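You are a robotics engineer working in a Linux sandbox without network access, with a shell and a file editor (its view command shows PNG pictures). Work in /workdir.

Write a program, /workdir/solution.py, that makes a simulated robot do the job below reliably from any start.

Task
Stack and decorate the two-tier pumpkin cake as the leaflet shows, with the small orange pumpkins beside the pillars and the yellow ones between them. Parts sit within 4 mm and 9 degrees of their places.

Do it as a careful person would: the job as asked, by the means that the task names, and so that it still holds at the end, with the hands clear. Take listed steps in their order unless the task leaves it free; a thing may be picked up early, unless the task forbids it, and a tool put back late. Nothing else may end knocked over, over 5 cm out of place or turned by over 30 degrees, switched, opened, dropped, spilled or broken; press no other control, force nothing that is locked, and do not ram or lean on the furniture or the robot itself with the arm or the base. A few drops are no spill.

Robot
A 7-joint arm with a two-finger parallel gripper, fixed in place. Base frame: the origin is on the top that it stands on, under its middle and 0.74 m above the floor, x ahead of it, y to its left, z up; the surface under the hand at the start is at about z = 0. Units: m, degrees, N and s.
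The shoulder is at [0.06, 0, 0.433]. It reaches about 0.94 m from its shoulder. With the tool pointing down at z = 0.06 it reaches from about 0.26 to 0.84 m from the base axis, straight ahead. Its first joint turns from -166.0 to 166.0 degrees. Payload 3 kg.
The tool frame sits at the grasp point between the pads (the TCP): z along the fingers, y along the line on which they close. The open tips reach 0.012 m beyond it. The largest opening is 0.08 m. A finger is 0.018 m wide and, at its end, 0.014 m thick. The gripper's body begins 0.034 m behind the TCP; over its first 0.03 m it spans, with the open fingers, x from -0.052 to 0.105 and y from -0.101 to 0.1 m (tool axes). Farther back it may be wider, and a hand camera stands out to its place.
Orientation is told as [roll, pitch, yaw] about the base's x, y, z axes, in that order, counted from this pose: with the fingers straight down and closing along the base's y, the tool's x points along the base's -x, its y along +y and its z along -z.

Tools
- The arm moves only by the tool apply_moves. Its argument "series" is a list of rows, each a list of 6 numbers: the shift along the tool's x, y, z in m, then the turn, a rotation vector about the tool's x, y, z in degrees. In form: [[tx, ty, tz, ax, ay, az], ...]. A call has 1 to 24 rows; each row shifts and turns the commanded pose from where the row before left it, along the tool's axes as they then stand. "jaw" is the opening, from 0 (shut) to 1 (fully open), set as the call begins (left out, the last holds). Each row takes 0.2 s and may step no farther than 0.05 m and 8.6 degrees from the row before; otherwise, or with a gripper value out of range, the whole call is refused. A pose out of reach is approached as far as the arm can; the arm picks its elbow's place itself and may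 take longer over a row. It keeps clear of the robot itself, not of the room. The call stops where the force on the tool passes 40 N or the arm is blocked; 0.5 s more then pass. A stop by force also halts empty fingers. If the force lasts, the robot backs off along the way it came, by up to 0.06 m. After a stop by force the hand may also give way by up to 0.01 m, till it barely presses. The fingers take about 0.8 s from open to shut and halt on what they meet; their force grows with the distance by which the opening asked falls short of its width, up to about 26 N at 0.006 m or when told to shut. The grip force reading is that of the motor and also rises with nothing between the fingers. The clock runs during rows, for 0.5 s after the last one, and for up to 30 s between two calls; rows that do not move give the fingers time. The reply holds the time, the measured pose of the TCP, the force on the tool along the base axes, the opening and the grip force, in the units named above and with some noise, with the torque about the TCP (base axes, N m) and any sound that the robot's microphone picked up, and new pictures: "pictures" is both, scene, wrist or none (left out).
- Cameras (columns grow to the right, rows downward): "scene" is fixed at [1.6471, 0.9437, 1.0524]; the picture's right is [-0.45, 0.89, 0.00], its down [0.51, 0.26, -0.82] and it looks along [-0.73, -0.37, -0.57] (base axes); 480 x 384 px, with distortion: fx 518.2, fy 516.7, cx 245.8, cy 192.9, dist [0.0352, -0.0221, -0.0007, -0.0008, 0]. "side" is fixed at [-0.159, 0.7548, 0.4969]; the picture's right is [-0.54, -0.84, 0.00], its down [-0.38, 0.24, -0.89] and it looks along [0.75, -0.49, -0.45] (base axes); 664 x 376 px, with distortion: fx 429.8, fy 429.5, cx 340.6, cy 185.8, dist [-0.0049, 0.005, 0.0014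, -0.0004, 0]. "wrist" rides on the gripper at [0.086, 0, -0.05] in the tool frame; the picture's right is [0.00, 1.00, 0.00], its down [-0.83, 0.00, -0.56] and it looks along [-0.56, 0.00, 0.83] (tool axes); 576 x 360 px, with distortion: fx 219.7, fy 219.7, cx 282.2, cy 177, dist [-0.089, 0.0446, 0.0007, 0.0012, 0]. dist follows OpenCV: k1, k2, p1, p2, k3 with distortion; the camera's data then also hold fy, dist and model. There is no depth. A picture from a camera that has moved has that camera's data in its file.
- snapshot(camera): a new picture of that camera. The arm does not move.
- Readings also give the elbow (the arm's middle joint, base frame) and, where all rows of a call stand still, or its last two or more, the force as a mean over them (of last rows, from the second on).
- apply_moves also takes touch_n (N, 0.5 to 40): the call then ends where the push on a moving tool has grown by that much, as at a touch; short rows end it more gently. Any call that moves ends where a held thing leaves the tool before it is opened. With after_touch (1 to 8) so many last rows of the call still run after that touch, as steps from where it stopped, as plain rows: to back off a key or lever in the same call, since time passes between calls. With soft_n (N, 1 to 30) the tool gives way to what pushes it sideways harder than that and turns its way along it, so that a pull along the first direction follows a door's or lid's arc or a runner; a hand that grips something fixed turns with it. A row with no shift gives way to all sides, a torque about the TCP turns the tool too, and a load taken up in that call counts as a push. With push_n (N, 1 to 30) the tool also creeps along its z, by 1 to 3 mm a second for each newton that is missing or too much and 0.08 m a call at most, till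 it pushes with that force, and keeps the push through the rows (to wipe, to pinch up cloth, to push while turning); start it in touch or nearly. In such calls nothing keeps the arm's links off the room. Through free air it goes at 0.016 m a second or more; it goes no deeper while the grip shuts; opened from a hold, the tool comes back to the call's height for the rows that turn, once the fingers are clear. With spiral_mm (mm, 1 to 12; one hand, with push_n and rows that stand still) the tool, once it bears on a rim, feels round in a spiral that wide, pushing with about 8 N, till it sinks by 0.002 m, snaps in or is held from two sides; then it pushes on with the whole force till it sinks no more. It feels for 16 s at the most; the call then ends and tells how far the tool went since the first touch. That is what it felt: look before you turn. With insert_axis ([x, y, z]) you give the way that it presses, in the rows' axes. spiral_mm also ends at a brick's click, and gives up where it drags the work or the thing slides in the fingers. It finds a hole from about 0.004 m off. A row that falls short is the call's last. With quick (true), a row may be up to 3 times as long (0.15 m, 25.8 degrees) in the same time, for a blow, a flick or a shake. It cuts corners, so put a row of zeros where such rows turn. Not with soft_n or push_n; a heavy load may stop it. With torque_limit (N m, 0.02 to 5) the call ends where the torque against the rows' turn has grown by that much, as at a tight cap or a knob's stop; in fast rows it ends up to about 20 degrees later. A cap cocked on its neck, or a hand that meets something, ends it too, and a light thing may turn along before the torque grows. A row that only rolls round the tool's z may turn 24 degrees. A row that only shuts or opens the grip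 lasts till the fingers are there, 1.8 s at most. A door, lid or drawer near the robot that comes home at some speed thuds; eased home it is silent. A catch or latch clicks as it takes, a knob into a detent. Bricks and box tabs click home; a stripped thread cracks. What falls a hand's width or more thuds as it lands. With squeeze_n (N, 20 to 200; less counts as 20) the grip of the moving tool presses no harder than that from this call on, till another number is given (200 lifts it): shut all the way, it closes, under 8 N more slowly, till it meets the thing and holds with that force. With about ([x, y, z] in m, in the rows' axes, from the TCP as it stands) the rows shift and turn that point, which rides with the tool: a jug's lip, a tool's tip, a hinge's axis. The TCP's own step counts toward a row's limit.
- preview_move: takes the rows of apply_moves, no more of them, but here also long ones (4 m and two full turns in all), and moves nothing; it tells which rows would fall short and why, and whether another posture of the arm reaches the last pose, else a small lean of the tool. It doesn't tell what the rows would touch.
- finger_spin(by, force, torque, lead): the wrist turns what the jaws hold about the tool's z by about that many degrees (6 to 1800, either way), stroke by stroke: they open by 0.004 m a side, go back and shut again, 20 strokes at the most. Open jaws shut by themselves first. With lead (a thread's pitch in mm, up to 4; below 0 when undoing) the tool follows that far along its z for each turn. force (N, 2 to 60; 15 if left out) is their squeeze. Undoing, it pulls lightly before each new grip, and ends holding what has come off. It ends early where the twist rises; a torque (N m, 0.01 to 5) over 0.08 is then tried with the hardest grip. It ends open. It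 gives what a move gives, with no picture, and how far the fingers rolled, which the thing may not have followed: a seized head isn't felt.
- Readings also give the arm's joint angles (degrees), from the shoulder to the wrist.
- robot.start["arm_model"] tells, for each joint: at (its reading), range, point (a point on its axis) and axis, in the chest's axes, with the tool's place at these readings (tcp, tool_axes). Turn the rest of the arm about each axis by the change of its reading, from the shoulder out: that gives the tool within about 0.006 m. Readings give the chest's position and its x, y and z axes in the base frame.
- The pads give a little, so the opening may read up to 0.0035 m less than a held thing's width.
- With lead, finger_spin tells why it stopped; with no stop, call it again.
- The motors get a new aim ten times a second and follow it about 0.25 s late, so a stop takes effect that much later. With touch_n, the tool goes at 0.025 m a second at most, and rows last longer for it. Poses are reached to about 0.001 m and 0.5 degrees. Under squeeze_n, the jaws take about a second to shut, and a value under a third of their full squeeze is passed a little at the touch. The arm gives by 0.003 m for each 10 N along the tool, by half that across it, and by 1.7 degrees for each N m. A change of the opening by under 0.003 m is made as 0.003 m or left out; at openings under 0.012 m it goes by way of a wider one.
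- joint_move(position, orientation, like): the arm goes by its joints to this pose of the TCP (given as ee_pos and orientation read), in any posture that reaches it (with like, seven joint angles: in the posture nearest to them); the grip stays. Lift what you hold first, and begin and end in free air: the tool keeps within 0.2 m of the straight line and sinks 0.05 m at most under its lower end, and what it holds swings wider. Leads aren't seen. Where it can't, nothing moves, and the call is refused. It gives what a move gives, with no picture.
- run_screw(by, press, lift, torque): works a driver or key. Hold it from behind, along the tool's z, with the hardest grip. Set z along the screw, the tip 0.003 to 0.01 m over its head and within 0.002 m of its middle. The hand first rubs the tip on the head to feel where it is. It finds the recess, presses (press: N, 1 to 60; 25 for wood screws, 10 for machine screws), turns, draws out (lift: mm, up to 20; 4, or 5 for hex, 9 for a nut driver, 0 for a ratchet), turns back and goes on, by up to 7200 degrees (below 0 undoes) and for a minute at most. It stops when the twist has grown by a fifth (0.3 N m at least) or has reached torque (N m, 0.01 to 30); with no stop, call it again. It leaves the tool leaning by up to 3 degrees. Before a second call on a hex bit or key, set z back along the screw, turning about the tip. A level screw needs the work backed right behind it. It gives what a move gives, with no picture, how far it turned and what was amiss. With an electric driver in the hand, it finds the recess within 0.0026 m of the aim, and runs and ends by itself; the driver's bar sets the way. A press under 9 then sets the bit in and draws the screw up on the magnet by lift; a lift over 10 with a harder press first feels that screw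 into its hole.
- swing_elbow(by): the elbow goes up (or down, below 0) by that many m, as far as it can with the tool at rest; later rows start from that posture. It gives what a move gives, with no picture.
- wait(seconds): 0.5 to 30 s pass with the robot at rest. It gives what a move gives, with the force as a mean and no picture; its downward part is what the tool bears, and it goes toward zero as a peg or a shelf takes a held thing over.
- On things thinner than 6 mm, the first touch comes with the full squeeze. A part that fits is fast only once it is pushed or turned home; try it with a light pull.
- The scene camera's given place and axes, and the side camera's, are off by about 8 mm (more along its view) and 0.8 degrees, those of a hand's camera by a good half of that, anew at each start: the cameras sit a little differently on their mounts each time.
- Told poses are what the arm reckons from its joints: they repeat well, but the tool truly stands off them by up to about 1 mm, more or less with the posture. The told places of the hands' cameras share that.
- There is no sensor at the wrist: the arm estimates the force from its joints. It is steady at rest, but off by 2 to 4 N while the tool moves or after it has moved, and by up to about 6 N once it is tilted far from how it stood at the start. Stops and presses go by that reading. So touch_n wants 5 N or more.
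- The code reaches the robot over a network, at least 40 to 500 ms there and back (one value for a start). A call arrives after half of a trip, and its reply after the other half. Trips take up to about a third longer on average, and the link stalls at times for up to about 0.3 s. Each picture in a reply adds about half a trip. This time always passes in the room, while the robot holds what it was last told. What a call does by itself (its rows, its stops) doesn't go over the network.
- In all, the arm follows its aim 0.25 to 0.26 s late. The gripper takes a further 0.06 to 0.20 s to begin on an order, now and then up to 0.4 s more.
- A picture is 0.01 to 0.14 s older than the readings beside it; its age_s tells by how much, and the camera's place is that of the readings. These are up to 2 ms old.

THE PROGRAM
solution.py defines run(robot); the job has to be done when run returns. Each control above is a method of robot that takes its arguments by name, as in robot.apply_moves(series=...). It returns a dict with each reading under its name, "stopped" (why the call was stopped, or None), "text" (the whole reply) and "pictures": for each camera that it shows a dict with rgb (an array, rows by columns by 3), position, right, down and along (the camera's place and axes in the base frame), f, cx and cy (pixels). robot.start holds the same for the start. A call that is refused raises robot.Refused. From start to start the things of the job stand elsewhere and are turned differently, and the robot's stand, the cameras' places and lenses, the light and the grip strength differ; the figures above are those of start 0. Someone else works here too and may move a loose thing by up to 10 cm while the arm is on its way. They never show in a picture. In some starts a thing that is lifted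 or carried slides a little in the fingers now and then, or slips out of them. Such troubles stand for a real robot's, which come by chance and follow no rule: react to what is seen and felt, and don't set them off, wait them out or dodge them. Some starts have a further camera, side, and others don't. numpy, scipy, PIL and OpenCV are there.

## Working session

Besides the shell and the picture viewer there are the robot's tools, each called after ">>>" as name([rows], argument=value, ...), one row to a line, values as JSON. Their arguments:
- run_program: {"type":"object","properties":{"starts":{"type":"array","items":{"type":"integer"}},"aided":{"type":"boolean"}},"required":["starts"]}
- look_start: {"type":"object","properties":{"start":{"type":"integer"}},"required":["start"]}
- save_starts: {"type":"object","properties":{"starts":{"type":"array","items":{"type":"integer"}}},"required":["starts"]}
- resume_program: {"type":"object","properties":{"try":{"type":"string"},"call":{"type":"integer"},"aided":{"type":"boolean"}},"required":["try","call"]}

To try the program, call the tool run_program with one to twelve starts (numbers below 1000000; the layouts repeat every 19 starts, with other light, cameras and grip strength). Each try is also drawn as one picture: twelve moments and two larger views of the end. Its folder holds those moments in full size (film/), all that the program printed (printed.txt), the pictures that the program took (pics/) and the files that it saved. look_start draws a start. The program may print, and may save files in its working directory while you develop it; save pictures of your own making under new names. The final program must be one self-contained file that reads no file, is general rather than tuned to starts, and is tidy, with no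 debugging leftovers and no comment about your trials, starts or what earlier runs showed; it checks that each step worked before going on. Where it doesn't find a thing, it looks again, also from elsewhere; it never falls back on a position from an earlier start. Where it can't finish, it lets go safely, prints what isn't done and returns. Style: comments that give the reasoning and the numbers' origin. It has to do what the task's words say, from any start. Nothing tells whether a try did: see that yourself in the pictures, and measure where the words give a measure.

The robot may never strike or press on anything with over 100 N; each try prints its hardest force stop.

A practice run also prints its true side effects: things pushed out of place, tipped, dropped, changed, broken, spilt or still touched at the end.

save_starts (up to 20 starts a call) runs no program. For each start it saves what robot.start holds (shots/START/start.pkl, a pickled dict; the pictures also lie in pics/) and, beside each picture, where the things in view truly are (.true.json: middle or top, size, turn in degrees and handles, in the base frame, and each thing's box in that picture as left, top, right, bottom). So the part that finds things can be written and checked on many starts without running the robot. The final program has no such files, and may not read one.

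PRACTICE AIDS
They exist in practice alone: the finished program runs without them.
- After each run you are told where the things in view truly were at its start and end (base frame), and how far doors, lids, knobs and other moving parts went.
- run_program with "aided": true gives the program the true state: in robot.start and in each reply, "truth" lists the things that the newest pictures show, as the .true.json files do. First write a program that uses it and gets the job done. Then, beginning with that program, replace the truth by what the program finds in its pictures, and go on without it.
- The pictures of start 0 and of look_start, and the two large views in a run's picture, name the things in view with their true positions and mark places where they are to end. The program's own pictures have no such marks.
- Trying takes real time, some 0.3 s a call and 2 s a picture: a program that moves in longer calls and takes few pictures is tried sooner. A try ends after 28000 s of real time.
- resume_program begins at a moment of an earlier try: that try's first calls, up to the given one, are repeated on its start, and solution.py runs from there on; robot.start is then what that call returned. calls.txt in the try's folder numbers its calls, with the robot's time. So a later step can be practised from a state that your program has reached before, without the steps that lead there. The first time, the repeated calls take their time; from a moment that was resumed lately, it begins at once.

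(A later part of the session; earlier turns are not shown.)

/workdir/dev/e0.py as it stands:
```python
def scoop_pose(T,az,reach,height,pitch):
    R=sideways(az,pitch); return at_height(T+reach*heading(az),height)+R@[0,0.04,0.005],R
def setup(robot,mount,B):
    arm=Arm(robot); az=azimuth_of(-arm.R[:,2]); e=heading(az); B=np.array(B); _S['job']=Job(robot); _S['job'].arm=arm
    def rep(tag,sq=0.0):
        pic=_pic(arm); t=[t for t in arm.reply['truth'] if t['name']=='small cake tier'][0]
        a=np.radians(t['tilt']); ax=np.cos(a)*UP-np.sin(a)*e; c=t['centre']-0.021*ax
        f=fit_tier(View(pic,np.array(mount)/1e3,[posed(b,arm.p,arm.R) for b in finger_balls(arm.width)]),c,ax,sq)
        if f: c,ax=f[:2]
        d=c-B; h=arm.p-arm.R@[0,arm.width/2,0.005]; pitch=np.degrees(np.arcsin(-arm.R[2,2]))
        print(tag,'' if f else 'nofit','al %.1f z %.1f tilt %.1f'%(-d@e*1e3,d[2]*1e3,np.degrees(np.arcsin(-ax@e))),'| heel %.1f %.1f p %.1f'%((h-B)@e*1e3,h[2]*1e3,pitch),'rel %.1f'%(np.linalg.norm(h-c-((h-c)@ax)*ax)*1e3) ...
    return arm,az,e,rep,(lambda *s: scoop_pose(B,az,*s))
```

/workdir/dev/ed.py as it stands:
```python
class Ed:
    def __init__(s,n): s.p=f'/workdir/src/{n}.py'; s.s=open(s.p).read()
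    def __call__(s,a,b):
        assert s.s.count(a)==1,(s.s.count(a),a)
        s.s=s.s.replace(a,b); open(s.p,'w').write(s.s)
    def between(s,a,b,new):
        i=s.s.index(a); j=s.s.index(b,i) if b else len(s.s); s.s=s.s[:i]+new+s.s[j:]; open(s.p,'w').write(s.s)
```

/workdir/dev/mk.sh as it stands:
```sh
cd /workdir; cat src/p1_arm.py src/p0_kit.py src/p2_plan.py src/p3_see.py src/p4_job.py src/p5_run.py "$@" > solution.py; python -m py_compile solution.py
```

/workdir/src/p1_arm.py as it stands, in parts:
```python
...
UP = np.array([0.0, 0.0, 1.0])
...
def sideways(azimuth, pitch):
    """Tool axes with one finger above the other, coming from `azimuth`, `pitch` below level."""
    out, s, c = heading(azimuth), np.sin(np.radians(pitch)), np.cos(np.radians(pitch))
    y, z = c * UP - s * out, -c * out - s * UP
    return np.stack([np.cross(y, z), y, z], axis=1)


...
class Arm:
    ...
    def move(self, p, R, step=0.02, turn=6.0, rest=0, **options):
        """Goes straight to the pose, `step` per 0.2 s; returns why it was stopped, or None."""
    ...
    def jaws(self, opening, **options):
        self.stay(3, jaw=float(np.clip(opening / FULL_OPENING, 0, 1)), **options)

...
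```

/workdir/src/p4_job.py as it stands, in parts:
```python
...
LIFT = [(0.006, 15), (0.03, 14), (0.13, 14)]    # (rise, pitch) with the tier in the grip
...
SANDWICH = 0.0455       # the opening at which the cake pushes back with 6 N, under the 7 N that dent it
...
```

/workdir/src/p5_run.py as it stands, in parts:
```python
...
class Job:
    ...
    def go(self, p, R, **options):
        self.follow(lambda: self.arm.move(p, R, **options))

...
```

View /workdir/start0/pics/000_side.png

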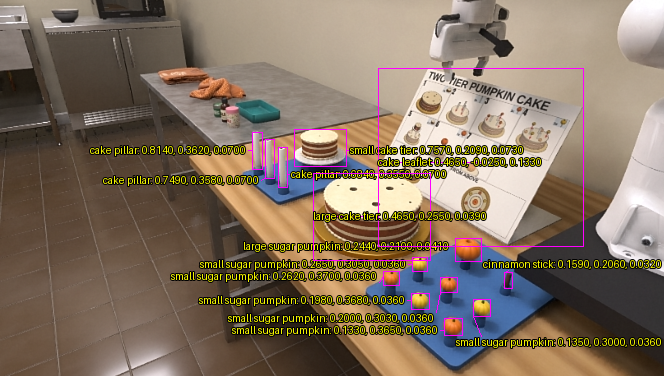

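```bash
cd /workdir; ls runs/084_start9 | head -80 | tr '\n' ' '; echo; cat runs/084_start9/log.txt | cut -c1-220 | tail -40; cat runs/088_start0/printed.txt | cut -c1-200
```

```text
calls.txt film film.png log.txt pics printed.txt s000_overview.pkl s001_overview.pkl s002_overview.pkl s003_calibrate.pkl s004_calibrate.pkl s005_calibrate.pkl s006_calibrate.pkl s007_lookatboards.pkl s008_lookatboards.pkl s009_lookatboards.pkl s010_lookatboards.pkl s011_lookatboards.pkl s012_lookatboards.pkl s013_lookatboards.pkl s014_lookatboards.pkl s015_pick.pkl s016_comeover.pkl s017_setin.pkl s018_pick.pkl s019_comeover.pkl s020_setin.pkl s021_pick.pkl s022_comeover.pkl s023_setin.pkl s024_pick.pkl s025_comeover.pkl s026_setin.pkl s027_pick.pkl s028_comeover.pkl s029_setin.pkl s030_overview.pkl s031_locatecake.pkl s032_lookatboards.pkl s033_lookatboards.pkl s034_pick.pkl s035_comeover.pkl s036_setin.pkl s037_pick.pkl s038_comeover.pkl s039_setin.pkl s040_pick.pkl s041_comeover.pkl s042_setin.pkl s043_pick.pkl s044_comeover.pkl s045_setin.pkl s046_locatecake.pkl s047_locatecake.pkl s048_measuretier.pkl s049_measuretier.pkl s050_taketier.pkl s051_sightheldtier.pkl s052_sightheldtier.pkl s053_stacktier.pkl s054_pick.pkl s055_comeover.pkl s056_locatecake.pkl s057_locatecake.pkl s058_locatecake.pkl s059_overview.pkl s060_locatecake.pkl s061_lookatboards.pkl s062_lookatboards.pkl s063_comeover.pkl s064_locatecake.pkl s065_locatecake.pkl s066_locatecake.pkl s067_overview.pkl s068_locatecake.pkl s069_lookatboards.pkl s070_lookatboards.pkl s071_pick.pkl s072_comeover.pkl s073_locatecake.pkl 
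  302 c189 pick yellow pumpkin 0.0239 [ 19.  16.  -0. 157. -51.  18. -22.]
  306 c191 come_over (array([-0.1,  0.2, -0.2]), 0) [-26.  12.  -1. 155. -48.  20. -41.]
  322 c205 set_in [-1.4  0. ] [0.058, 0.102] 0
  336 c213 pick yellow pumpkin 0.0239 [  2.  15.  -1. 159. -68.  16. -22.]
  341 c217 come_over (array([0.3, 0.2, 0.6]), 0) [-27.  26.  -2. 128. -21.  35. -40.]
  358 c231 set_in [-0.4 -0.6] [0.058, 0.102] 0
  374 c241 pick yellow pumpkin 0.0239 [  27.   12.   -7.  165. -107.   13.   -8.]
  377 c243 come_over (array([-1.2, -0.1, -0.5]), 0) [-14.  23.  -0. 136. -38.  25. -59.]
  394 c257 set_in [-1.9 -0.1] [0.058, 0.102] 0
  399 c261 locate_cake [ 474.3 -184.3    0. ] 104.7
  404 c264 measure_tier [-0.5  0.3  0. ] 41.5 ([0.657, -0.397, 0.073], 131.0, 0)
  425 c275 measure_tier [3.7 7.4 0. ] 41.5 ([0.661, -0.39, 0.073], 132.0, 0)
  444 c286    STOP apply_moves stopped in row 3: the held thing left the tool; the commanded pose is  [2.2, 1.1, -0.8]
  450 c289 sight_held_tier [  0.5 -27.1  41.5] [ 0.  57.3  0.6] -40 0.0447 7.1 ([0.654, -0.402, 0.112], 132.0, 15) [ -10.   76.  -10.   57.  -61.   86. -138.]
  456 c292 sight_held_tier [  0.4 -27.1  41.6] [-0.  57.3  0.6] -40 0.0447 7.0 ([0.471, -0.19, 0.227], 135.0, 15) [   5.   28.   -2.  124.  -58.   89. -114.]
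  475 c304 stack_tier [0.475, -0.184, 0.148] 134.0 0
  491 c313 pick large pumpkin 0.0433 [ -4.  14.  -1. 160.  -4.  42.  -1.]
  503 c322 TROUBLE in locate_cake the cake is not where it was pic 58
  503 c322 back_off 
  506 c324 overview [ 474.3 -173.     0. ] [ 325.2 -290.2    0. ] [92, 137]
  508 c326 locate_cake [ 474.7 -184.1    0. ] 104.7
  517 c330 look_at_boards [] 2 False pics 63
  528 c338 TROUBLE in locate_cake the cake is not where it was pic 66
  528 c338 back_off 
  532 c341    STOP apply_moves stopped in row 8: the force on the tool changed by as much as was aske [0.3, 1.1, 0.0]
  540 c344 put_back 
  546 c347 overview [ 469.  -193.5    0. ] [ 321.2 -287.     0. ] [26, 128]
  548 c349 locate_cake [ 474.7 -183.7    0. ] 104.7
  556 c353 look_at_boards [] 2 False pics 71
  568 c361 pick large pumpkin 0.0431 [ -5.  14.  -0. 160.  -5.  42.  -1.]
  580 c370 TROUBLE in locate_cake the cake is not where it was pic 75
  580 c370 back_off 
  586 c374 overview [ 472.8 -174.3    0. ] [ 319.  -286.3    0. ] [140, 145]
  594 c380 locate_cake [ 474.4 -184.4    0. ] 104.7
  597 c382 look_at_boards [] 1 False pics 82
  609 c390 TROUBLE in locate_cake the cake is not where it was pic 85
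  609 c390 back_off 
  615 c394    STOP apply_moves stopped in row 8: the force on the tool changed by as much as was aske [0.2, 1.3, 1.8]
  622 c397 put_back 
  622 c397 END cpu 54
0  al -8.2 z 53.0 tilt -0.3 | heel 96.2 66.7 p 35.9 rel 87.9 [ 2.4 -3.4 -0.4] 0.0799 0.1 -175.0
0.077  al -8.2 z 52.6 tilt -0.0 | heel 77.4 51.2 p 34.7 rel 69.3 [ 1.4 -3.7  3.6] 0.0799 0.1 -175.0
0.065  al -8.1 z 52.9 tilt 0.0 | heel 65.4 49.1 p 31.2 rel 57.4 [ 1.  -2.9 -0.5] 0.0799 0.1 -175.0
0.058  al -8.0 z 52.8 tilt -0.0 | heel 58.6 49.0 p 29.9 rel 50.7 [ 0.9 -3.7  0.5] 0.0799 0.0 -175.0
0.055  al -8.0 z 52.9 tilt -0.1 | heel 55.5 48.8 p 29.1 rel 47.6 [ 0.8 -3.7  0.1] 0.0799 0.1 -175.0
0.053  al -7.7 z 52.8 tilt -0.2 | heel 53.6 49.0 p 29.1 rel 46.0 [ 0.2 -2.2  1.6] 0.0799 0.0 -175.0
0.05  al -5.1 z 52.8 tilt -0.1 | heel 51.0 49.4 p 29.1 rel 46.1 [ 0.9 -1.1  1.1] 0.0799 0.0 -175.0
0.05  al -5.0 z 52.7 tilt 0.0 | heel 50.9 51.4 p 27.8 rel 45.9 [ 2.3 -4.3 -0.7] 0.0799 0.1 -175.0
0.05  al -4.2 z 53.4 tilt 1.6 | heel 50.4 54.4 p 24.6 rel 46.3 [ 1.6 -4.8 -2.4] 0.0799 0.0 -176.0
0.05  al -3.7 z 55.6 tilt 4.7 | heel 50.1 58.7 p 21.3 rel 46.5 [ 0.3 -4.1 -2.4] 0.0799 0.0 -176.0
0.05  al -3.0 z 56.9 tilt 6.9 | heel 50.4 61.8 p 19.0 rel 47.7 [ 1.1 -4.1 -3. ] 0.0799 0.1 -175.0
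0.07  al -1.7 z 58.9 tilt 10.7 | heel 48.9 67.0 p 19.0 rel 47.9 [ 1.2 -4.4 -3. ] 0.0702 0.6 -175.0
0.06  al -0.6 z 60.5 tilt 14.2 | heel 47.3 71.4 p 19.0 rel 48.0 [ 1.  -4.4 -2.8] 0.0605 0.8 -175.0
0.0455  al 0.4 z 59.0 tilt 18.8 | heel 44.7 77.5 p 18.9 rel 48.6 [ 1.2 -4.8 -1.9] 0.0468 3.9 -175.0
```

```bash
cd /workdir; cat > dev/e.py <<'E'
def run(robot):
    arm,az,e,rep,S=setup(robot,[-3.8,0.6,-7.9,-4.6,4.7,0.3],[0.7565,0.209,0])
    for s in [(0.077, 0.0505, 34), (0.065, 0.0495, 31), (0.056,0.0495,29)]: arm.move(*S(*s),step=0.004)
    for s in [(0.050,0.0515,27.5),(0.050, 0.0595, 21), (0.050, 0.063, 19)]:
        arm.move(*S(*s),step=0.002,turn=1); rep(s[0])
    for w in (0.0455,0.0424): arm.jaws(w); rep(w,0.15)
    p=arm.aim[0]
    for rise,pitch in LIFT: arm.move(p+rise*UP,sideways(az,pitch),step=0.003 if rise<0.1 else 0.01,turn=1.5); rep(rise,0.16)
    robot.wait(seconds=25); rep('wait',0.16)
E
sh dev/mk.sh dev/debug.py dev/e0.py dev/e.py
```

```text
(no output)
```

>>> resume_program(try="084_start0", call=268, aided=true)

```text
start 0: the program ran to its end; ended at 479 s after 21 calls; force stops 0; side effects: cake upper is still touched; picture: runs/089_start0/film.png
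truly, at the start (base frame, m): cake pillar middle [0.684, 0.355, 0.07], turned -177.0 degrees; cake pillar middle [0.749, 0.358, 0.07], turned -177.0 degrees; cake pillar middle [0.814, 0.362, 0.07], turned -177.0 degrees; small sugar pumpkin middle [0.262, 0.37, 0.036], turned -178.0 degrees; small sugar pumpkin middle [0.198, 0.368, 0.036], turned -178.0 degrees; small sugar pumpkin middle [0.2, 0.303, 0.036], turned -178.0 degrees; small sugar pumpkin middle [0.265, 0.305, 0.036], turned -178.0 degrees; small sugar pumpkin middle [0.133, 0.365, 0.036], turned -178.0 degrees; small sugar pumpkin middle [0.135, 0.3, 0.036], turned -178.0 degrees; small cake tier middle [0.757, 0.209, 0.073], turned -177.0 degrees; large sugar pumpkin middle [0.244, 0.21, 0.041], turned -178.0 degrees; cinnamon stick middle [0.159, 0.206, 0.032], turned -178.0 degrees; cake leaflet middle [0.465, -0.025, 0.133], turned 180.0 degrees; large cake tier middle [0.465, 0.255, 0.039], turned -180.0 degrees
truly, at the end (base frame, m): cake pillar middle [0.503, 0.277, 0.07], turned -112.0 degrees; cake pillar middle [0.425, 0.277, 0.07], turned -109.0 degrees; cake pillar middle [0.464, 0.21, 0.07], turned -102.0 degrees; small sugar pumpkin middle [0.535, 0.295, 0.08], turned 122.0 degrees; small sugar pumpkin middle [0.464, 0.336, 0.08], turned -177.0 degrees; small sugar pumpkin middle [0.465, 0.174, 0.08], turned -12.0 degrees; small sugar pumpkin middle [0.395, 0.214, 0.08], turned -178.0 degrees; small sugar pumpkin middle [0.394, 0.296, 0.08], turned -133.0 degrees; small sugar pumpkin middle [0.536, 0.214, 0.08], turned 117.0 degrees; small cake tier middle [0.759, 0.202, 0.212], turned -175.0 degrees; large sugar pumpkin middle [0.244, 0.209, 0.041], turned -178.0 degrees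; cinnamon stick middle [0.159, 0.206, 0.032], turned -178.0 degrees; tier board middle [0.755, 0.243, 0.026], turned -177.0 degrees; large cake tier middle [0.465, 0.255, 0.039], turned -180.0 degrees; cake leaflet middle [0.465, -0.025, 0.133], turned 180.0 degrees
0.05  al -7.8 z 52.7 tilt 0.0 | heel 51.4 51.4 p 27.9 rel 43.7 [-0.6 -1.9  0.4] 0.0799 0.1 -175.0
0.05  al -6.9 z 55.9 tilt 4.8 | heel 51.0 58.9 p 21.1 rel 44.2 [ 1.7 -5.8 -2.3] 0.0799 0.0 -175.0
0.05  al -6.4 z 57.4 tilt 7.2 | heel 51.2 62.4 p 19.3 rel 45.1 [ 0.8 -4.8 -2.6] 0.0799 0.0 -175.0
0.0455  al -0.6 z 59.3 tilt 19.4 | heel 45.0 78.5 p 19.3 rel 48.3 [ 1.3 -5.  -1.8] 0.0461 3.2 -175.0
0.0424  al -0.6 z 59.0 tilt 20.1 | heel 44.5 79.8 p 19.4 rel 48.4 [ 1.6 -4.9 -1.1] 0.0436 5.7 -175.0
0.006  al 1.9 z 67.5 tilt 15.9 | heel 43.4 85.2 p 15.2 rel 48.5 [ 0.3 -3.9 -3.7] 0.0436 5.5 -175.0
0.03  al 2.6 z 91.8 tilt 15.0 | heel 43.2 109.0 p 14.2 rel 48.7 [ 1.7 -5.7 -3.8] 0.0436 5.4 -175.0
0.13  al 2.1 z 191.8 tilt 14.9 | heel 43.6 208.6 p 14.2 rel 48.5 [ 0.6 -5.  -5.6] 0.0436 5.8 -175.0
wait  al 2.2 z 191.9 tilt 14.8 | heel 43.6 208.6 p 14.2 rel 48.6 [ 0.7 -4.9 -5.6] 0.0436 5.8 -175.0
```

```bash
cd /workdir; sed -i 's/for w in (0.0455,0.0424): arm.jaws(w); rep(w,0.15)/for w in (0.07,0.06,0.054,0.05,0.0455,0.0424): arm.jaws(w); rep(w,0.15*(w<0.052))/; /robot.wait/d; /in LIFT/d' dev/e.py; sh dev/mk.sh dev/debug.py dev/e0.py dev/e.py
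```

```text
(no output)
```

>>> resume_program(try="084_start0", call=268, aided=true)

```text
start 0: the program ran to its end; ended at 452 s after 21 calls; force stops 0; side effects: cake upper is still touched; picture: runs/090_start0/film.png
truly, at the start (base frame, m): cake pillar middle [0.684, 0.355, 0.07], turned -177.0 degrees; cake pillar middle [0.749, 0.358, 0.07], turned -177.0 degrees; cake pillar middle [0.814, 0.362, 0.07], turned -177.0 degrees; small sugar pumpkin middle [0.262, 0.37, 0.036], turned -178.0 degrees; small sugar pumpkin middle [0.198, 0.368, 0.036], turned -178.0 degrees; small sugar pumpkin middle [0.2, 0.303, 0.036], turned -178.0 degrees; small sugar pumpkin middle [0.265, 0.305, 0.036], turned -178.0 degrees; small sugar pumpkin middle [0.133, 0.365, 0.036], turned -178.0 degrees; small sugar pumpkin middle [0.135, 0.3, 0.036], turned -178.0 degrees; small cake tier middle [0.757, 0.209, 0.073], turned -177.0 degrees; large sugar pumpkin middle [0.244, 0.21, 0.041], turned -178.0 degrees; cinnamon stick middle [0.159, 0.206, 0.032], turned -178.0 degrees; cake leaflet middle [0.465, -0.025, 0.133], turned 180.0 degrees; large cake tier middle [0.465, 0.255, 0.039], turned -180.0 degrees
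truly, at the end (base frame, m): cake pillar middle [0.503, 0.277, 0.07], turned -112.0 degrees; cake pillar middle [0.425, 0.277, 0.07], turned -109.0 degrees; cake pillar middle [0.464, 0.21, 0.07], turned -102.0 degrees; small sugar pumpkin middle [0.535, 0.295, 0.08], turned 122.0 degrees; small sugar pumpkin middle [0.464, 0.336, 0.08], turned -177.0 degrees; small sugar pumpkin middle [0.465, 0.174, 0.08], turned -12.0 degrees; small sugar pumpkin middle [0.395, 0.214, 0.08], turned -178.0 degrees; small sugar pumpkin middle [0.394, 0.296, 0.08], turned -133.0 degrees; small sugar pumpkin middle [0.536, 0.214, 0.08], turned 117.0 degrees; small cake tier middle [0.758, 0.201, 0.077], turned -175.0 degrees; large sugar pumpkin middle [0.244, 0.209, 0.041], turned -178.0 degrees; cinnamon stick middle [0.159, 0.206, 0.032], turned -178.0 degrees; tier board middle [0.755, 0.243, 0.026], turned -177.0 degrees; large cake tier middle [0.465, 0.255, 0.039], turned -180.0 degrees; cake leaflet middle [0.465, -0.025, 0.133], turned 180.0 degrees
0.05  al -7.8 z 52.7 tilt 0.0 | heel 50.9 51.6 p 27.6 rel 43.2 [-0.3 -2.3 -0.1] 0.0799 0.1 -175.0
0.05  al -6.8 z 56.2 tilt 4.8 | heel 50.5 59.1 p 21.2 rel 43.9 [ 1.1 -5.2 -2.4] 0.0799 0.0 -175.0
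0.05  al -6.5 z 57.4 tilt 7.2 | heel 51.4 62.5 p 19.3 rel 45.3 [ 1.  -4.9 -3.4] 0.0799 0.0 -175.0
0.07  al -5.1 z 59.2 tilt 10.5 | heel 49.7 66.8 p 19.3 rel 45.3 [ 1.  -5.1 -3.3] 0.0702 0.8 -175.0
0.06  al -3.5 z 61.3 tilt 14.3 | heel 48.2 71.9 p 19.2 rel 46.0 [ 1.  -4.2 -2.8] 0.0605 0.1 -175.0
0.054  al 1.2 z 60.3 tilt 17.1 | heel 46.8 75.5 p 19.2 rel 50.5 [ 0.9 -4.1 -2.3] 0.0522 1.5 -175.0
0.05  al -0.8 z 59.9 tilt 18.4 | heel 46.1 77.1 p 19.0 rel 48.5 [ 1.1 -4.6 -0.9] 0.0504 0.3 -175.0
0.0455  al 0.1 z 58.9 tilt 19.3 | heel 45.3 78.2 p 19.0 rel 49.3 [ 1.8 -4.  -0.3] 0.0461 4.5 -175.0
0.0424  al 0.4 z 57.9 tilt 19.7 | heel 44.8 78.6 p 19.1 rel 49.6 [ 1.5 -4.3 -0.1] 0.0443 6.4 -175.0
```

```bash
cd /workdir; cat > dev/e.py <<'E'
def run(robot):
    arm,az,e,rep,S=setup(robot,[-3.8,0.6,-7.9,-4.6,4.7,0.3],[0.7565,0.209,0])
    for s in [(0.077, 0.0505, 34), (0.065, 0.0495, 31), (0.056,0.0495,29)]: arm.move(*S(*s),step=0.004)
    for s in [(0.050,0.0515,27.5),(0.049, 0.0595, 21), (0.047, 0.066, 17)]:
        arm.move(*S(*s),step=0.002,turn=1); rep(s[0])
    for w in (0.06,0.0455,0.0424): arm.jaws(w); rep(w,0.15*(w<0.052))
    p=arm.aim[0]
    for rise,pitch in LIFT[:2]: arm.move(p+rise*UP,sideways(az,pitch),step=0.003 if rise<0.1 else 0.01,turn=1.5); rep(rise,0.16)
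E
sh dev/mk.sh dev/debug.py dev/e0.py dev/e.py
```

```text
(no output)
```

>>> resume_program(try="084_start0", call=268, aided=true)

```text
start 0: the program ran to its end; ended at 451 s after 19 calls; force stops 0; side effects: cake upper is still touched; picture: runs/091_start0/film.png
truly, at the start (base frame, m): cake pillar middle [0.684, 0.355, 0.07], turned -177.0 degrees; cake pillar middle [0.749, 0.358, 0.07], turned -177.0 degrees; cake pillar middle [0.814, 0.362, 0.07], turned -177.0 degrees; small sugar pumpkin middle [0.262, 0.37, 0.036], turned -178.0 degrees; small sugar pumpkin middle [0.198, 0.368, 0.036], turned -178.0 degrees; small sugar pumpkin middle [0.2, 0.303, 0.036], turned -178.0 degrees; small sugar pumpkin middle [0.265, 0.305, 0.036], turned -178.0 degrees; small sugar pumpkin middle [0.133, 0.365, 0.036], turned -178.0 degrees; small sugar pumpkin middle [0.135, 0.3, 0.036], turned -178.0 degrees; small cake tier middle [0.757, 0.209, 0.073], turned -177.0 degrees; large sugar pumpkin middle [0.244, 0.21, 0.041], turned -178.0 degrees; cinnamon stick middle [0.159, 0.206, 0.032], turned -178.0 degrees; cake leaflet middle [0.465, -0.025, 0.133], turned 180.0 degrees; large cake tier middle [0.465, 0.255, 0.039], turned -180.0 degrees
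truly, at the end (base frame, m): cake pillar middle [0.503, 0.277, 0.07], turned -112.0 degrees; cake pillar middle [0.425, 0.277, 0.07], turned -109.0 degrees; cake pillar middle [0.464, 0.21, 0.07], turned -102.0 degrees; small sugar pumpkin middle [0.535, 0.295, 0.08], turned 122.0 degrees; small sugar pumpkin middle [0.464, 0.336, 0.08], turned -177.0 degrees; small sugar pumpkin middle [0.465, 0.174, 0.08], turned -12.0 degrees; small sugar pumpkin middle [0.395, 0.214, 0.08], turned -178.0 degrees; small sugar pumpkin middle [0.394, 0.296, 0.08], turned -133.0 degrees; small sugar pumpkin middle [0.536, 0.214, 0.08], turned 117.0 degrees; small cake tier middle [0.759, 0.201, 0.113], turned -175.0 degrees; large sugar pumpkin middle [0.244, 0.209, 0.041], turned -178.0 degrees; cinnamon stick middle [0.159, 0.206, 0.032], turned -178.0 degrees; tier board middle [0.755, 0.243, 0.026], turned -177.0 degrees; large cake tier middle [0.465, 0.255, 0.039], turned -180.0 degrees; cake leaflet middle [0.465, -0.025, 0.133], turned 180.0 degrees
0.05  al -7.6 z 52.8 tilt -0.0 | heel 50.9 51.3 p 27.6 rel 43.4 [ 0.3 -3.4 -0.2] 0.0799 0.1 -175.0
0.049  al -5.3 z 55.8 tilt 4.9 | heel 49.7 58.9 p 21.1 rel 44.5 [ 1.7 -5.3 -2.6] 0.0799 0.0 -175.0
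0.047  al -3.2 z 58.3 tilt 9.6 | heel 47.7 65.2 p 17.1 rel 45.0 [ 0.7 -5.  -3.5] 0.0799 0.0 -175.0
0.06  al -1.1 z 62.4 tilt 16.8 | heel 44.8 74.9 p 17.1 rel 45.6 [ 0.8 -4.6 -2.9] 0.0601 0.6 -175.0
0.0455  al -0.5 z 62.4 tilt 20.6 | heel 42.9 81.3 p 17.4 rel 46.3 [ 1.  -4.3 -2.4] 0.0464 5.4 -175.0
0.0424  al -0.3 z 62.4 tilt 20.8 | heel 42.5 82.4 p 17.3 rel 46.6 [ 1.1 -3.8 -2.2] 0.0443 6.7 -175.0
0.006  al 1.1 z 70.1 tilt 18.5 | heel 42.4 88.3 p 15.2 rel 47.0 [ 1.8 -4.9 -4.1] 0.0443 7.0 -175.0
0.03  al 1.4 z 93.9 tilt 17.6 | heel 41.7 111.6 p 14.2 rel 46.5 [-0.1 -5.6 -4.4] 0.0443 7.3 -175.0
```

```bash
cd /workdir/dev; cat > t.py <<'E'
from ed import Ed
e=Ed('p4_job')
e.between("# The small tier is wider than the jaws open","LIFT = [","""# The small tier is wider than the jaws open and its plate is too thin to carry it in a pinch, so it
# is taken as a sandwich: one finger under the plate, the other on the icing. The hand is 0.2 m tall
# this way round and can only get under the plate pitched by 29 degrees; the lower finger then tips
# the tier on its pedestal. Each stage is (distance of the lower pad's heel from the pedestal's axis,
# its height, the hand's pitch). The tip stops 3 mm short of the pedestal, and the last stage is such
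# that the tier lies parallel to the fingers when the upper pad arrives, else that pad levers it out.
SCOOP = [(0.097, 0.066, 36), (0.077, 0.0505, 34), (0.056, 0.0495, 29), (0.050, 0.0515, 27.5),
         (0.049, 0.0595, 21), (0.047, 0.065, 18)]
""".replace("(0.077, 0.0505, 34), (0.056","(0.077, 0.0505, 34), (0.065, 0.0495, 31), (0.056").replace("(0.056, 0.0495, 29), (0.050, 0.0515, 27.5),\n         ","(0.056, 0.0495, 29),\n         (0.050, 0.0515, 27.5), "))
e("SANDWICH = 0.0455       # the opening at which the cake pushes back with 6 N, under the 7 N that dent it",
  "SANDWICH = 0.0455       # the opening at which the cake pushes back with about 6 N; 7 N would dent it")
e=Ed('p5_run')
e("""        for pose in poses[2:4]:
            self.go(*pose, step=0.004)
        for pose in poses[4:grasp + 1]:
            self.go(*pose, step=0.002, turn=1.0)
        arm.jaws(SANDWICH)
""","""        for pose in poses[2:5]:
            self.go(*pose, step=0.004)
        for pose in poses[5:grasp + 1]:
            self.go(*pose, step=0.002, turn=1.0)
        arm.jaws(SANDWICH)
        if arm.squeeze < 5:     # the tier's weight, 4 cm beyond the pads, needs that; 3 mm is the least step
            arm.jaws(SANDWICH - 0.0031)
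""")
E
python t.py; cd ..; grep -n -A3 "^SCOOP" src/p4_job.py; sh dev/mk.sh dev/debug.py
```

```text
131:SCOOP = [(0.097, 0.066, 36), (0.077, 0.0505, 34), (0.065, 0.0495, 31), (0.056, 0.0495, 29),
132-         (0.050, 0.0515, 27.5), (0.049, 0.0595, 21), (0.047, 0.065, 18)]
133-LIFT = [(0.006, 15), (0.03, 14), (0.13, 14)]    # (rise, pitch) with the tier in the grip
134-# The upper pad only gets wholly onto the icing if the tier overhangs toward the hand. Its pegs
```

>>> run_program(starts=[0,9,11,2,12,5], aided=true)

```text
start 0: the program ran to its end; ended at 539 s after 316 calls; force stops 0; side effects: cake upper broken; picture: runs/092_start0/film.png
truly, at the start (base frame, m): cake pillar middle [0.684, 0.355, 0.07], turned -177.0 degrees; cake pillar middle [0.749, 0.358, 0.07], turned -177.0 degrees; cake pillar middle [0.814, 0.362, 0.07], turned -177.0 degrees; small sugar pumpkin middle [0.262, 0.37, 0.036], turned -178.0 degrees; small sugar pumpkin middle [0.198, 0.368, 0.036], turned -178.0 degrees; small sugar pumpkin middle [0.2, 0.303, 0.036], turned -178.0 degrees; small sugar pumpkin middle [0.265, 0.305, 0.036], turned -178.0 degrees; small sugar pumpkin middle [0.133, 0.365, 0.036], turned -178.0 degrees; small sugar pumpkin middle [0.135, 0.3, 0.036], turned -178.0 degrees; small cake tier middle [0.757, 0.209, 0.073], turned -177.0 degrees; large sugar pumpkin middle [0.244, 0.21, 0.041], turned -178.0 degrees; cinnamon stick middle [0.159, 0.206, 0.032], turned -178.0 degrees; cake leaflet middle [0.465, -0.025, 0.133], turned 180.0 degrees; large cake tier middle [0.465, 0.255, 0.039], turned -180.0 degrees
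truly, at the end (base frame, m): cake pillar middle [0.503, 0.277, 0.07], turned -83.0 degrees; cake pillar middle [0.426, 0.277, 0.07], turned -109.0 degrees; cake pillar middle [0.464, 0.21, 0.07], turned -102.0 degrees; small sugar pumpkin middle [0.535, 0.296, 0.08], turned 112.0 degrees; small sugar pumpkin middle [0.465, 0.336, 0.08], turned -168.0 degrees; small sugar pumpkin middle [0.465, 0.174, 0.08], turned -12.0 degrees; small sugar pumpkin middle [0.394, 0.214, 0.08], turned 123.0 degrees; small sugar pumpkin middle [0.396, 0.296, 0.08], turned -133.0 degrees; small sugar pumpkin middle [0.535, 0.214, 0.08], turned 117.0 degrees; small cake tier middle [0.787, 0.139, 0.055], turned -173.0 degrees; large sugar pumpkin middle [0.244, 0.21, 0.041], turned -178.0 degrees; cinnamon stick middle [0.159, 0.206, 0.032], turned -178.0 degrees; tier board middle [0.755, 0.243, 0.026], turned -177.0 degrees; large cake tier middle [0.465, 0.255, 0.039], turned -180.0 degrees; cake leaflet middle [0.465, -0.025, 0.133], turned 180.0 degrees
TROUBLE stack_tier the thing is not in the fingers
TROUBLE measure_tier the small tier is not on its pedestal
TROUBLE measure_tier the small tier is not on its pedestal
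TROUBLE measure_tier the small tier is not on its pedestal
Stopped: the small tier is not on its pedestal. Not done: large pumpkin, cinnamon stick, small tier

start 9: the program ran to its end; ended at 529 s after 319 calls; force stops 0; side effects: cake upper broken; picture: runs/092_start9/film.png
truly, at the start (base frame, m): cake pillar middle [0.726, -0.249, 0.07], turned 131.0 degrees; cake pillar middle [0.769, -0.297, 0.07], turned 131.0 degrees; cake pillar middle [0.812, -0.346, 0.07], turned 131.0 degrees; small sugar pumpkin middle [0.419, 0.075, 0.036], turned 138.0 degrees; small sugar pumpkin middle [0.371, 0.119, 0.036], turned 138.0 degrees; small sugar pumpkin middle [0.327, 0.071, 0.036], turned 138.0 degrees; small sugar pumpkin middle [0.375, 0.027, 0.036], turned 138.0 degrees; small sugar pumpkin middle [0.323, 0.163, 0.036], turned 138.0 degrees; small sugar pumpkin middle [0.279, 0.115, 0.036], turned 138.0 degrees; small cake tier middle [0.657, -0.397, 0.073], turned 131.0 degrees; large sugar pumpkin middle [0.293, -0.026, 0.041], turned 138.0 degrees; cinnamon stick middle [0.23, 0.031, 0.032], turned 138.0 degrees; decoration board middle [0.297, 0.037, 0.017], turned 138.0 degrees
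truly, at the end (base frame, m): cake pillar middle [0.442, -0.216, 0.07], turned -178.0 degrees; cake pillar middle [0.518, -0.196, 0.07], turned -171.0 degrees; cake pillar middle [0.462, -0.141, 0.07], turned -146.0 degrees; small sugar pumpkin middle [0.416, -0.241, 0.08], turned -32.0 degrees; small sugar pumpkin middle [0.495, -0.263, 0.08], turned 78.0 degrees; small sugar pumpkin middle [0.453, -0.106, 0.08], turned -67.0 degrees; small sugar pumpkin middle [0.531, -0.127, 0.08], turned 122.0 degrees; small sugar pumpkin middle [0.552, -0.205, 0.08], turned 157.0 degrees; small sugar pumpkin middle [0.396, -0.163, 0.08], turned 63.0 degrees; small cake tier middle [0.625, -0.461, 0.053], turned 134.0 degrees; large sugar pumpkin middle [0.293, -0.026, 0.041], turned 138.0 degrees; cinnamon stick middle [0.23, 0.031, 0.032], turned 138.0 degrees; tier board middle [0.683, -0.374, 0.026], turned 131.0 degrees; large cake tier middle [0.474, -0.184, 0.039], turned 135.0 degrees
TROUBLE stack_tier the thing is not in the fingers
TROUBLE measure_tier the small tier is not on its pedestal
TROUBLE measure_tier the small tier is not on its pedestal
TROUBLE measure_tier the small tier is not on its pedestal
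Stopped: the small tier is not on its pedestal. Not done: large pumpkin, cinnamon stick, small tier

start 11: the program ran to its end; ended at 649 s after 342 calls; force stops 0; side effects: none; picture: runs/092_start11/film.png
truly, at the start (base frame, m): cake pillar middle [0.687, 0.38, 0.07], turned -169.0 degrees; cake pillar middle [0.751, 0.393, 0.07], turned -169.0 degrees; cake pillar middle [0.814, 0.406, 0.07], turned -169.0 degrees; small sugar pumpkin middle [0.223, 0.401, 0.036], turned -174.0 degrees; small sugar pumpkin middle [0.158, 0.394, 0.036], turned -174.0 degrees; small sugar pumpkin middle [0.165, 0.329, 0.036], turned -174.0 degrees; small sugar pumpkin middle [0.23, 0.336, 0.036], turned -174.0 degrees; small sugar pumpkin middle [0.093, 0.387, 0.036], turned -174.0 degrees; small sugar pumpkin middle [0.1, 0.322, 0.036], turned -174.0 degrees; small cake tier middle [0.781, 0.246, 0.073], turned -169.0 degrees; large sugar pumpkin middle [0.215, 0.239, 0.041], turned -174.0 degrees; cinnamon stick middle [0.13, 0.23, 0.032], turned -174.0 degrees; large cake tier middle [0.465, 0.255, 0.039], turned -180.0 degrees; cake leaflet middle [0.449, -0.026, 0.133], turned 178.0 degrees
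truly, at the end (base frame, m): cake pillar middle [0.465, 0.21, 0.07], turned -46.0 degrees; cake pillar middle [0.504, 0.278, 0.07], turned -113.0 degrees; cake pillar middle [0.426, 0.278, 0.07], turned -118.0 degrees; small sugar pumpkin middle [0.465, 0.174, 0.08], turned 6.0 degrees; small sugar pumpkin middle [0.536, 0.214, 0.08], turned 81.0 degrees; small sugar pumpkin middle [0.394, 0.295, 0.08], turned 172.0 degrees; small sugar pumpkin middle [0.465, 0.336, 0.08], turned -164.0 degrees; small sugar pumpkin middle [0.536, 0.295, 0.08], turned 147.0 degrees; small sugar pumpkin middle [0.394, 0.214, 0.08], turned 66.0 degrees; small cake tier middle [0.466, 0.256, 0.148], turned 179.0 degrees; large sugar pumpkin middle [0.466, 0.256, 0.188], turned 105.0 degrees; cinnamon stick middle [0.466, 0.256, 0.221], turned -173.0 degrees; large cake tier middle [0.465, 0.255, 0.039], turned -180.0 degrees; cake leaflet middle [0.449, -0.026, 0.133], turned 178.0 degrees; decoration board middle [0.17, 0.285, 0.017], turned -174.0 degrees; tier board middle [0.774, 0.281, 0.026], turned -169.0 degrees

start 2: the program ran to its end; ended at 533 s after 331 calls; force stops 0; side effects: none; picture: runs/092_start2/film.png
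truly, at the start (base frame, m): cake pillar middle [0.682, 0.393, 0.07], turned 175.0 degrees; cake pillar middle [0.747, 0.386, 0.07], turned 175.0 degrees; cake pillar middle [0.812, 0.38, 0.07], turned 175.0 degrees; small sugar pumpkin middle [0.234, 0.394, 0.036], turned -177.0 degrees; small sugar pumpkin middle [0.169, 0.39, 0.036], turned -177.0 degrees; small sugar pumpkin middle [0.173, 0.325, 0.036], turned -177.0 degrees; small sugar pumpkin middle [0.238, 0.329, 0.036], turned -177.0 degrees; small sugar pumpkin middle [0.104, 0.386, 0.036], turned -177.0 degrees; small sugar pumpkin middle [0.108, 0.322, 0.036], turned -177.0 degrees; small cake tier middle [0.733, 0.237, 0.073], turned 175.0 degrees; large sugar pumpkin middle [0.218, 0.233, 0.041], turned -177.0 degrees; cinnamon stick middle [0.134, 0.228, 0.032], turned -177.0 degrees; cake leaflet middle [0.403, -0.033, 0.133], turned 173.0 degrees; large cake tier middle [0.465, 0.255, 0.039], turned -180.0 degrees
truly, at the end (base frame, m): cake pillar middle [0.504, 0.278, 0.07], turned -146.0 degrees; cake pillar middle [0.426, 0.277, 0.07], turned -94.0 degrees; cake pillar middle [0.465, 0.21, 0.07], turned -94.0 degrees; small sugar pumpkin middle [0.535, 0.295, 0.08], turned 108.0 degrees; small sugar pumpkin middle [0.465, 0.335, 0.08], turned -167.0 degrees; small sugar pumpkin middle [0.465, 0.174, 0.08], turned -12.0 degrees; small sugar pumpkin middle [0.394, 0.214, 0.08], turned 154.0 degrees; small sugar pumpkin middle [0.394, 0.296, 0.08], turned -136.0 degrees; small sugar pumpkin middle [0.535, 0.215, 0.08], turned 34.0 degrees; small cake tier middle [0.466, 0.256, 0.148], turned -180.0 degrees; large sugar pumpkin middle [0.466, 0.256, 0.188], turned 103.0 degrees; cinnamon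 stick middle [0.467, 0.255, 0.221], turned -177.0 degrees; large cake tier middle [0.465, 0.255, 0.039], turned 180.0 degrees; cake leaflet middle [0.403, -0.033, 0.133], turned 173.0 degrees; tier board middle [0.736, 0.272, 0.026], turned 175.0 degrees; decoration board middle [0.176, 0.28, 0.017], turned -177.0 degrees

start 12: the program crashed; ended at 534 s after 283 calls; force stops 0; side effects: cake upper broken; picture: runs/092_start12/film.png
truly, at the start (base frame, m): cake pillar middle [0.702, 0.316, 0.07], turned 179.0 degrees; cake pillar middle [0.767, 0.315, 0.07], turned 179.0 degrees; cake pillar middle [0.832, 0.315, 0.07], turned 179.0 degrees; small sugar pumpkin middle [0.264, 0.366, 0.036], turned -178.0 degrees; small sugar pumpkin middle [0.199, 0.364, 0.036], turned -178.0 degrees; small sugar pumpkin middle [0.202, 0.299, 0.036], turned -178.0 degrees; small sugar pumpkin middle [0.267, 0.302, 0.036], turned -178.0 degrees; small sugar pumpkin middle [0.134, 0.362, 0.036], turned -178.0 degrees; small sugar pumpkin middle [0.137, 0.297, 0.036], turned -178.0 degrees; small cake tier middle [0.766, 0.165, 0.073], turned 179.0 degrees; large sugar pumpkin middle [0.245, 0.206, 0.041], turned -178.0 degrees; cinnamon stick middle [0.16, 0.203, 0.032], turned -178.0 degrees; cake leaflet middle [0.483, -0.079, 0.133], turned 178.0 degrees; large cake tier middle [0.465, 0.205, 0.039], turned -180.0 degrees
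truly, at the end (base frame, m): cake pillar middle [0.426, 0.227, 0.07], turned -51.0 degrees; cake pillar middle [0.465, 0.16, 0.07], turned -125.0 degrees; cake pillar middle [0.504, 0.227, 0.07], turned -115.0 degrees; small sugar pumpkin middle [0.395, 0.245, 0.08], turned -163.0 degrees; small sugar pumpkin middle [0.395, 0.164, 0.08], turned 152.0 degrees; small sugar pumpkin middle [0.535, 0.245, 0.08], turned -168.0 degrees; small sugar pumpkin middle [0.535, 0.164, 0.08], turned 122.0 degrees; small sugar pumpkin middle [0.465, 0.124, 0.08], turned 32.0 degrees; small sugar pumpkin middle [0.465, 0.286, 0.08], turned -164.0 degrees; small cake tier middle [0.766, 0.163, 0.071], turned -178.0 degrees; large sugar pumpkin middle [0.245, 0.206, 0.041], turned -178.0 degrees; cinnamon stick middle [0.16, 0.203, 0.032], turned -178.0 degrees; tier board middle [0.766, 0.201, 0.026], turned 179.0 degrees; large cake tier middle [0.465, 0.205, 0.039], turned -180.0 degrees; cake leaflet middle [0.483, -0.079, 0.133], turned 178.0 degrees
TROUBLE sight_held_tier the small tier sits badly in the grip
Traceback (most recent call last):
  File "solution.py", line 1561, in run
    job.run(); L('END cpu %.0f' % (time.process_time() - t0))
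    ~~~~~~~^^
  File "solution.py", line 1481, in run
    self.attempt(self.stack_tier)
    ~~~~~~~~~~~~^^^^^^^^^^^^^^^^^
  File "solution.py", line 1460, in attempt
    self.survey()
    ~~~~~~~~~~~^^
  File "solution.py", line 1569, in w
    return f(self, *a)
  File "solution.py", line 1227, in survey
    self.look_at_boards()
    ~~~~~~~~~~~~~~~~~~~^^
  File "solution.py", line 1548, in w
    try: r = f(self, *a, **k)
             ~^^^^^^^^^^^^^^^
  File "solution.py", line 1206, in look_at_boards
    view = self.look_at(points, 0.3, (15, 5, -15, 28), earlier, hidden=cake)
  File "solution.py", line 1125, in look_at
    view = self.view(hidden)
  File "solution.py", line 1117, in view
    return View(picture, self.mount, [posed(balls, arm.p, arm.R) for balls in carried] + list(hidden))
  File "solution.py", line 444, in __init__
    cv2.fillConvexPoly(rgb, outline, (np.nan,) * 3)
    ~~~~~~~~~~~~~~~~~~^^^^^^^^^^^^^^^^^^^^^^^^^^^^^
cv2.error: OpenCV(4.12.0) /io/opencv/modules/imgproc/src/drawing.cpp:2404: error: (-215:Assertion failed) points.checkVector(2, CV_32S) >= 0 in function 'fillConvexPoly'

start 5: the program ran to its end; ended at 583 s after 330 calls; force stops 0; side effects: none; picture: runs/092_start5/film.png
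truly, at the start (base frame, m): cake pillar middle [0.706, 0.359, 0.07], turned -179.0 degrees; cake pillar middle [0.771, 0.36, 0.07], turned -179.0 degrees; cake pillar middle [0.836, 0.362, 0.07], turned -179.0 degrees; small sugar pumpkin middle [0.221, 0.42, 0.036], turned -168.0 degrees; small sugar pumpkin middle [0.157, 0.407, 0.036], turned -168.0 degrees; small sugar pumpkin middle [0.17, 0.343, 0.036], turned -168.0 degrees; small sugar pumpkin middle [0.234, 0.356, 0.036], turned -168.0 degrees; small sugar pumpkin middle [0.093, 0.394, 0.036], turned -168.0 degrees; small sugar pumpkin middle [0.106, 0.33, 0.036], turned -168.0 degrees; small cake tier middle [0.775, 0.211, 0.073], turned -179.0 degrees; large sugar pumpkin middle [0.228, 0.258, 0.041], turned -168.0 degrees; cinnamon stick middle [0.145, 0.241, 0.032], turned -168.0 degrees; decoration board middle [0.179, 0.299, 0.017], turned -168.0 degrees; large cake tier middle [0.465, 0.255, 0.039], turned 180.0 degrees
truly, at the end (base frame, m): cake pillar middle [0.426, 0.277, 0.07], turned -77.0 degrees; cake pillar middle [0.464, 0.211, 0.07], turned -112.0 degrees; cake pillar middle [0.504, 0.278, 0.07], turned -104.0 degrees; small sugar pumpkin middle [0.395, 0.296, 0.08], turned -170.0 degrees; small sugar pumpkin middle [0.536, 0.214, 0.08], turned 127.0 degrees; small sugar pumpkin middle [0.535, 0.295, 0.08], turned 131.0 degrees; small sugar pumpkin middle [0.395, 0.215, 0.08], turned 161.0 degrees; small sugar pumpkin middle [0.465, 0.174, 0.08], turned 41.0 degrees; small sugar pumpkin middle [0.465, 0.335, 0.08], turned -134.0 degrees; small cake tier middle [0.47, 0.255, 0.152], turned 179.0 degrees; large sugar pumpkin middle [0.228, 0.258, 0.041], turned -168.0 degrees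; cinnamon stick middle [0.145, 0.241, 0.032], turned -168.0 degrees; tier board middle [0.774, 0.246, 0.026], turned -179.0 degrees; large cake tier middle [0.465, 0.255, 0.039], turned 180.0 degrees; cake leaflet middle [0.494, -0.033, 0.133], turned 177.0 degrees
TROUBLE stack_tier the small tier does not sit on its pillars
TROUBLE measure_tier the small tier is not on its pedestal
TROUBLE measure_tier the small tier is not on its pedestal
TROUBLE measure_tier the small tier is not on its pedestal
Stopped: the small tier is not on its pedestal. Not done: large pumpkin, cinnamon stick
```

```bash
cd /workdir/runs; for s in 0 9 12 5 11 2; do echo == $s; grep -A12 -m1 measure_tier 092_start$s/log.txt | grep -v -e pick -e come_over | cut -c1-190 | head -9; done
```

```text
== 0
  382 c240 measure_tier [-0.2 -0.2  0. ] 93.2 ([0.757, 0.209, 0.073], -177.0, 0)
  404 c251 measure_tier [-3.1  5.7  0. ] 93.2 ([0.754, 0.214, 0.073], -175.0, 0)
  425 c263    STOP apply_moves stopped in row 3: the held thing left the tool; the commanded pose is  [1.3, -5.5, -3.2]
  429 c265    STOP apply_moves stopped in row 5: the held thing left the tool; the commanded pose is  [0.3, -4.5, -1.5]
  430 c265 TROUBLE in stack_tier the thing is not in the fingers pic 37
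  430 c265 back_off 
  434 c267 overview [465.6 251.9   0. ] [464.7  75.9   0. ] [117, 135]
  437 c269 locate_cake [463.6 254.9   0. ] 270.0
  447 c273 look_at_boards [] 2 True pics 42
== 9
  378 c243 measure_tier [0.  0.4 0. ] 41.4 ([0.657, -0.397, 0.073], 131.0, 0)
  399 c254 measure_tier [4.1 8.  0. ] 41.4 ([0.661, -0.389, 0.073], 131.0, 0)
  418 c265    STOP apply_moves stopped in row 3: the held thing left the tool; the commanded pose is  [2.5, -0.2, 1.3]
  420 c266    STOP apply_moves stopped in row 3: the held thing left the tool; the commanded pose is  [2.4, 0.1, -0.3]
  422 c267 TROUBLE in stack_tier the thing is not in the fingers pic 38
  425 c268 back_off 
  429 c270 overview [ 467.  -186.6    0. ] [ 323.4 -287.7    0. ] [112, 133]
  432 c272 locate_cake [ 474.8 -184.6    0. ] 345.0
  441 c276 look_at_boards [] 2 True pics 43
== 12
  439 c238 measure_tier [ 0.  -0.3  0. ] 89.3 ([0.766, 0.165, 0.073], 179.0, 0)
  463 c249 measure_tier [-3.2  7.   0. ] 89.2 ([0.762, 0.173, 0.073], -179.0, 0)
  486 c261    STOP apply_moves stopped in row 3: the held thing left the tool; the commanded pose is  [0.9, -2.4, -0.6]
  496 c265 TROUBLE in sight_held_tier the small tier sits badly in the grip pic 38
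  496 c265 back_off 
  521 c277 put_back 
  526 c279 overview [465.2 198.7   0. ] [486.6  20.4   0. ] [105, 134]
  529 c281 locate_cake [465.1 204.4   0. ] 269.9
== 5
  406 c245 measure_tier [0.2 0.1 0. ] 91.1 ([0.775, 0.211, 0.073], -179.0, 0)
  428 c255 measure_tier [-3.8  6.7  0. ] 91.2 ([0.771, 0.217, 0.073], -178.0, 0)
  455 c270 sight_held_tier [  1.  -28.8  40.2] [-0.2 57.2  3.3] -34 0.045 8.0 ([0.778, 0.203, 0.113], -177.0, 18) [  40.   76.  -11.   56.  -65.   81. -140.]
  461 c273 sight_held_tier [  0.8 -28.7  40.2] [-0.3 57.2  3.3] -34 0.045 8.0 ([0.468, 0.246, 0.229], -179.0, 17) [  56.   32.    1.  116.  -56.   94. -116.]
  482 c285 TROUBLE in stack_tier the small tier does not sit on its pillars pic 40
  482 c285 back_off 
  486 c287 overview [463.9 249.    0. ] [498.2  66.7   0. ] [130, 150]
  488 c289 locate_cake [473.9 252.7   0. ] 29.4
  493 c291 look_at_boards [] 2 False pics 44
== 11
  473 c251 measure_tier [ 0.3 -0.2  0. ] 101.4 ([0.781, 0.246, 0.073], -169.0, 0)
  498 c262 measure_tier [-4.7  6.1  0. ] 101.4 ([0.776, 0.253, 0.073], -167.0, 0)
  519 c274    STOP apply_moves stopped in row 2: the held thing left the tool; the commanded pose is  [3.5, 0.4, -3.8]
  526 c277 sight_held_tier [  0.4 -27.8  40. ] [ 0.  57.3  1.7] -40 0.0452 6.7 ([0.783, 0.239, 0.114], -166.0, 16) [  41.   78.  -11.   52.  -65.   80. -142.]
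  534 c280 sight_held_tier [  0.4 -27.4  40.4] [ 0.  57.3  1.4] -40 0.0452 6.9 ([0.469, 0.248, 0.228], -177.0, 16) [  56.   35.    0.  112.  -52.   97. -117.]
  557 c292 stack_tier [0.466, 0.256, 0.148] 179.0 0
  603 c317 set_in [1.7 1.7] [0.161, 0.215] 0
  648 c342 set_in [0.7 1.7] [0.201, 0.241] 0
  648 c342 END cpu 39
== 2
  379 c242 measure_tier [-0.2  0.1  0. ] 84.5 ([0.733, 0.237, 0.073], 175.0, 0)
  399 c253 measure_tier [-2.2  8.9  0. ] 84.5 ([0.731, 0.246, 0.073], 173.0, 0)
  427 c268 sight_held_tier [  0.6 -29.2  38.3] [-0.1 57.2  3.7] -34 0.0462 6.4 ([0.737, 0.231, 0.113], 174.0, 18) [  42.   80.   -9.   49.  -60.   91. -140.]
  433 c271 sight_held_tier [  0.4 -29.4  38.4] [-0.2 57.2  3.7] -34 0.0462 6.0 ([0.469, 0.247, 0.229], 180.0, 18) [  56.   32.    1.  116.  -56.   93. -116.]
  436 c273    STOP apply_moves stopped in row 1: the held thing left the tool; the commanded pose is  [1.7, -1.6, -0.9]
  454 c285 stack_tier [0.466, 0.256, 0.148] 180.0 0
  490 c308 set_in [0.3 0.6] [0.161, 0.215] 0
  533 c331 set_in [ 1.3 -0.4] [0.201, 0.241] 0
  533 c331 END cpu 50
```

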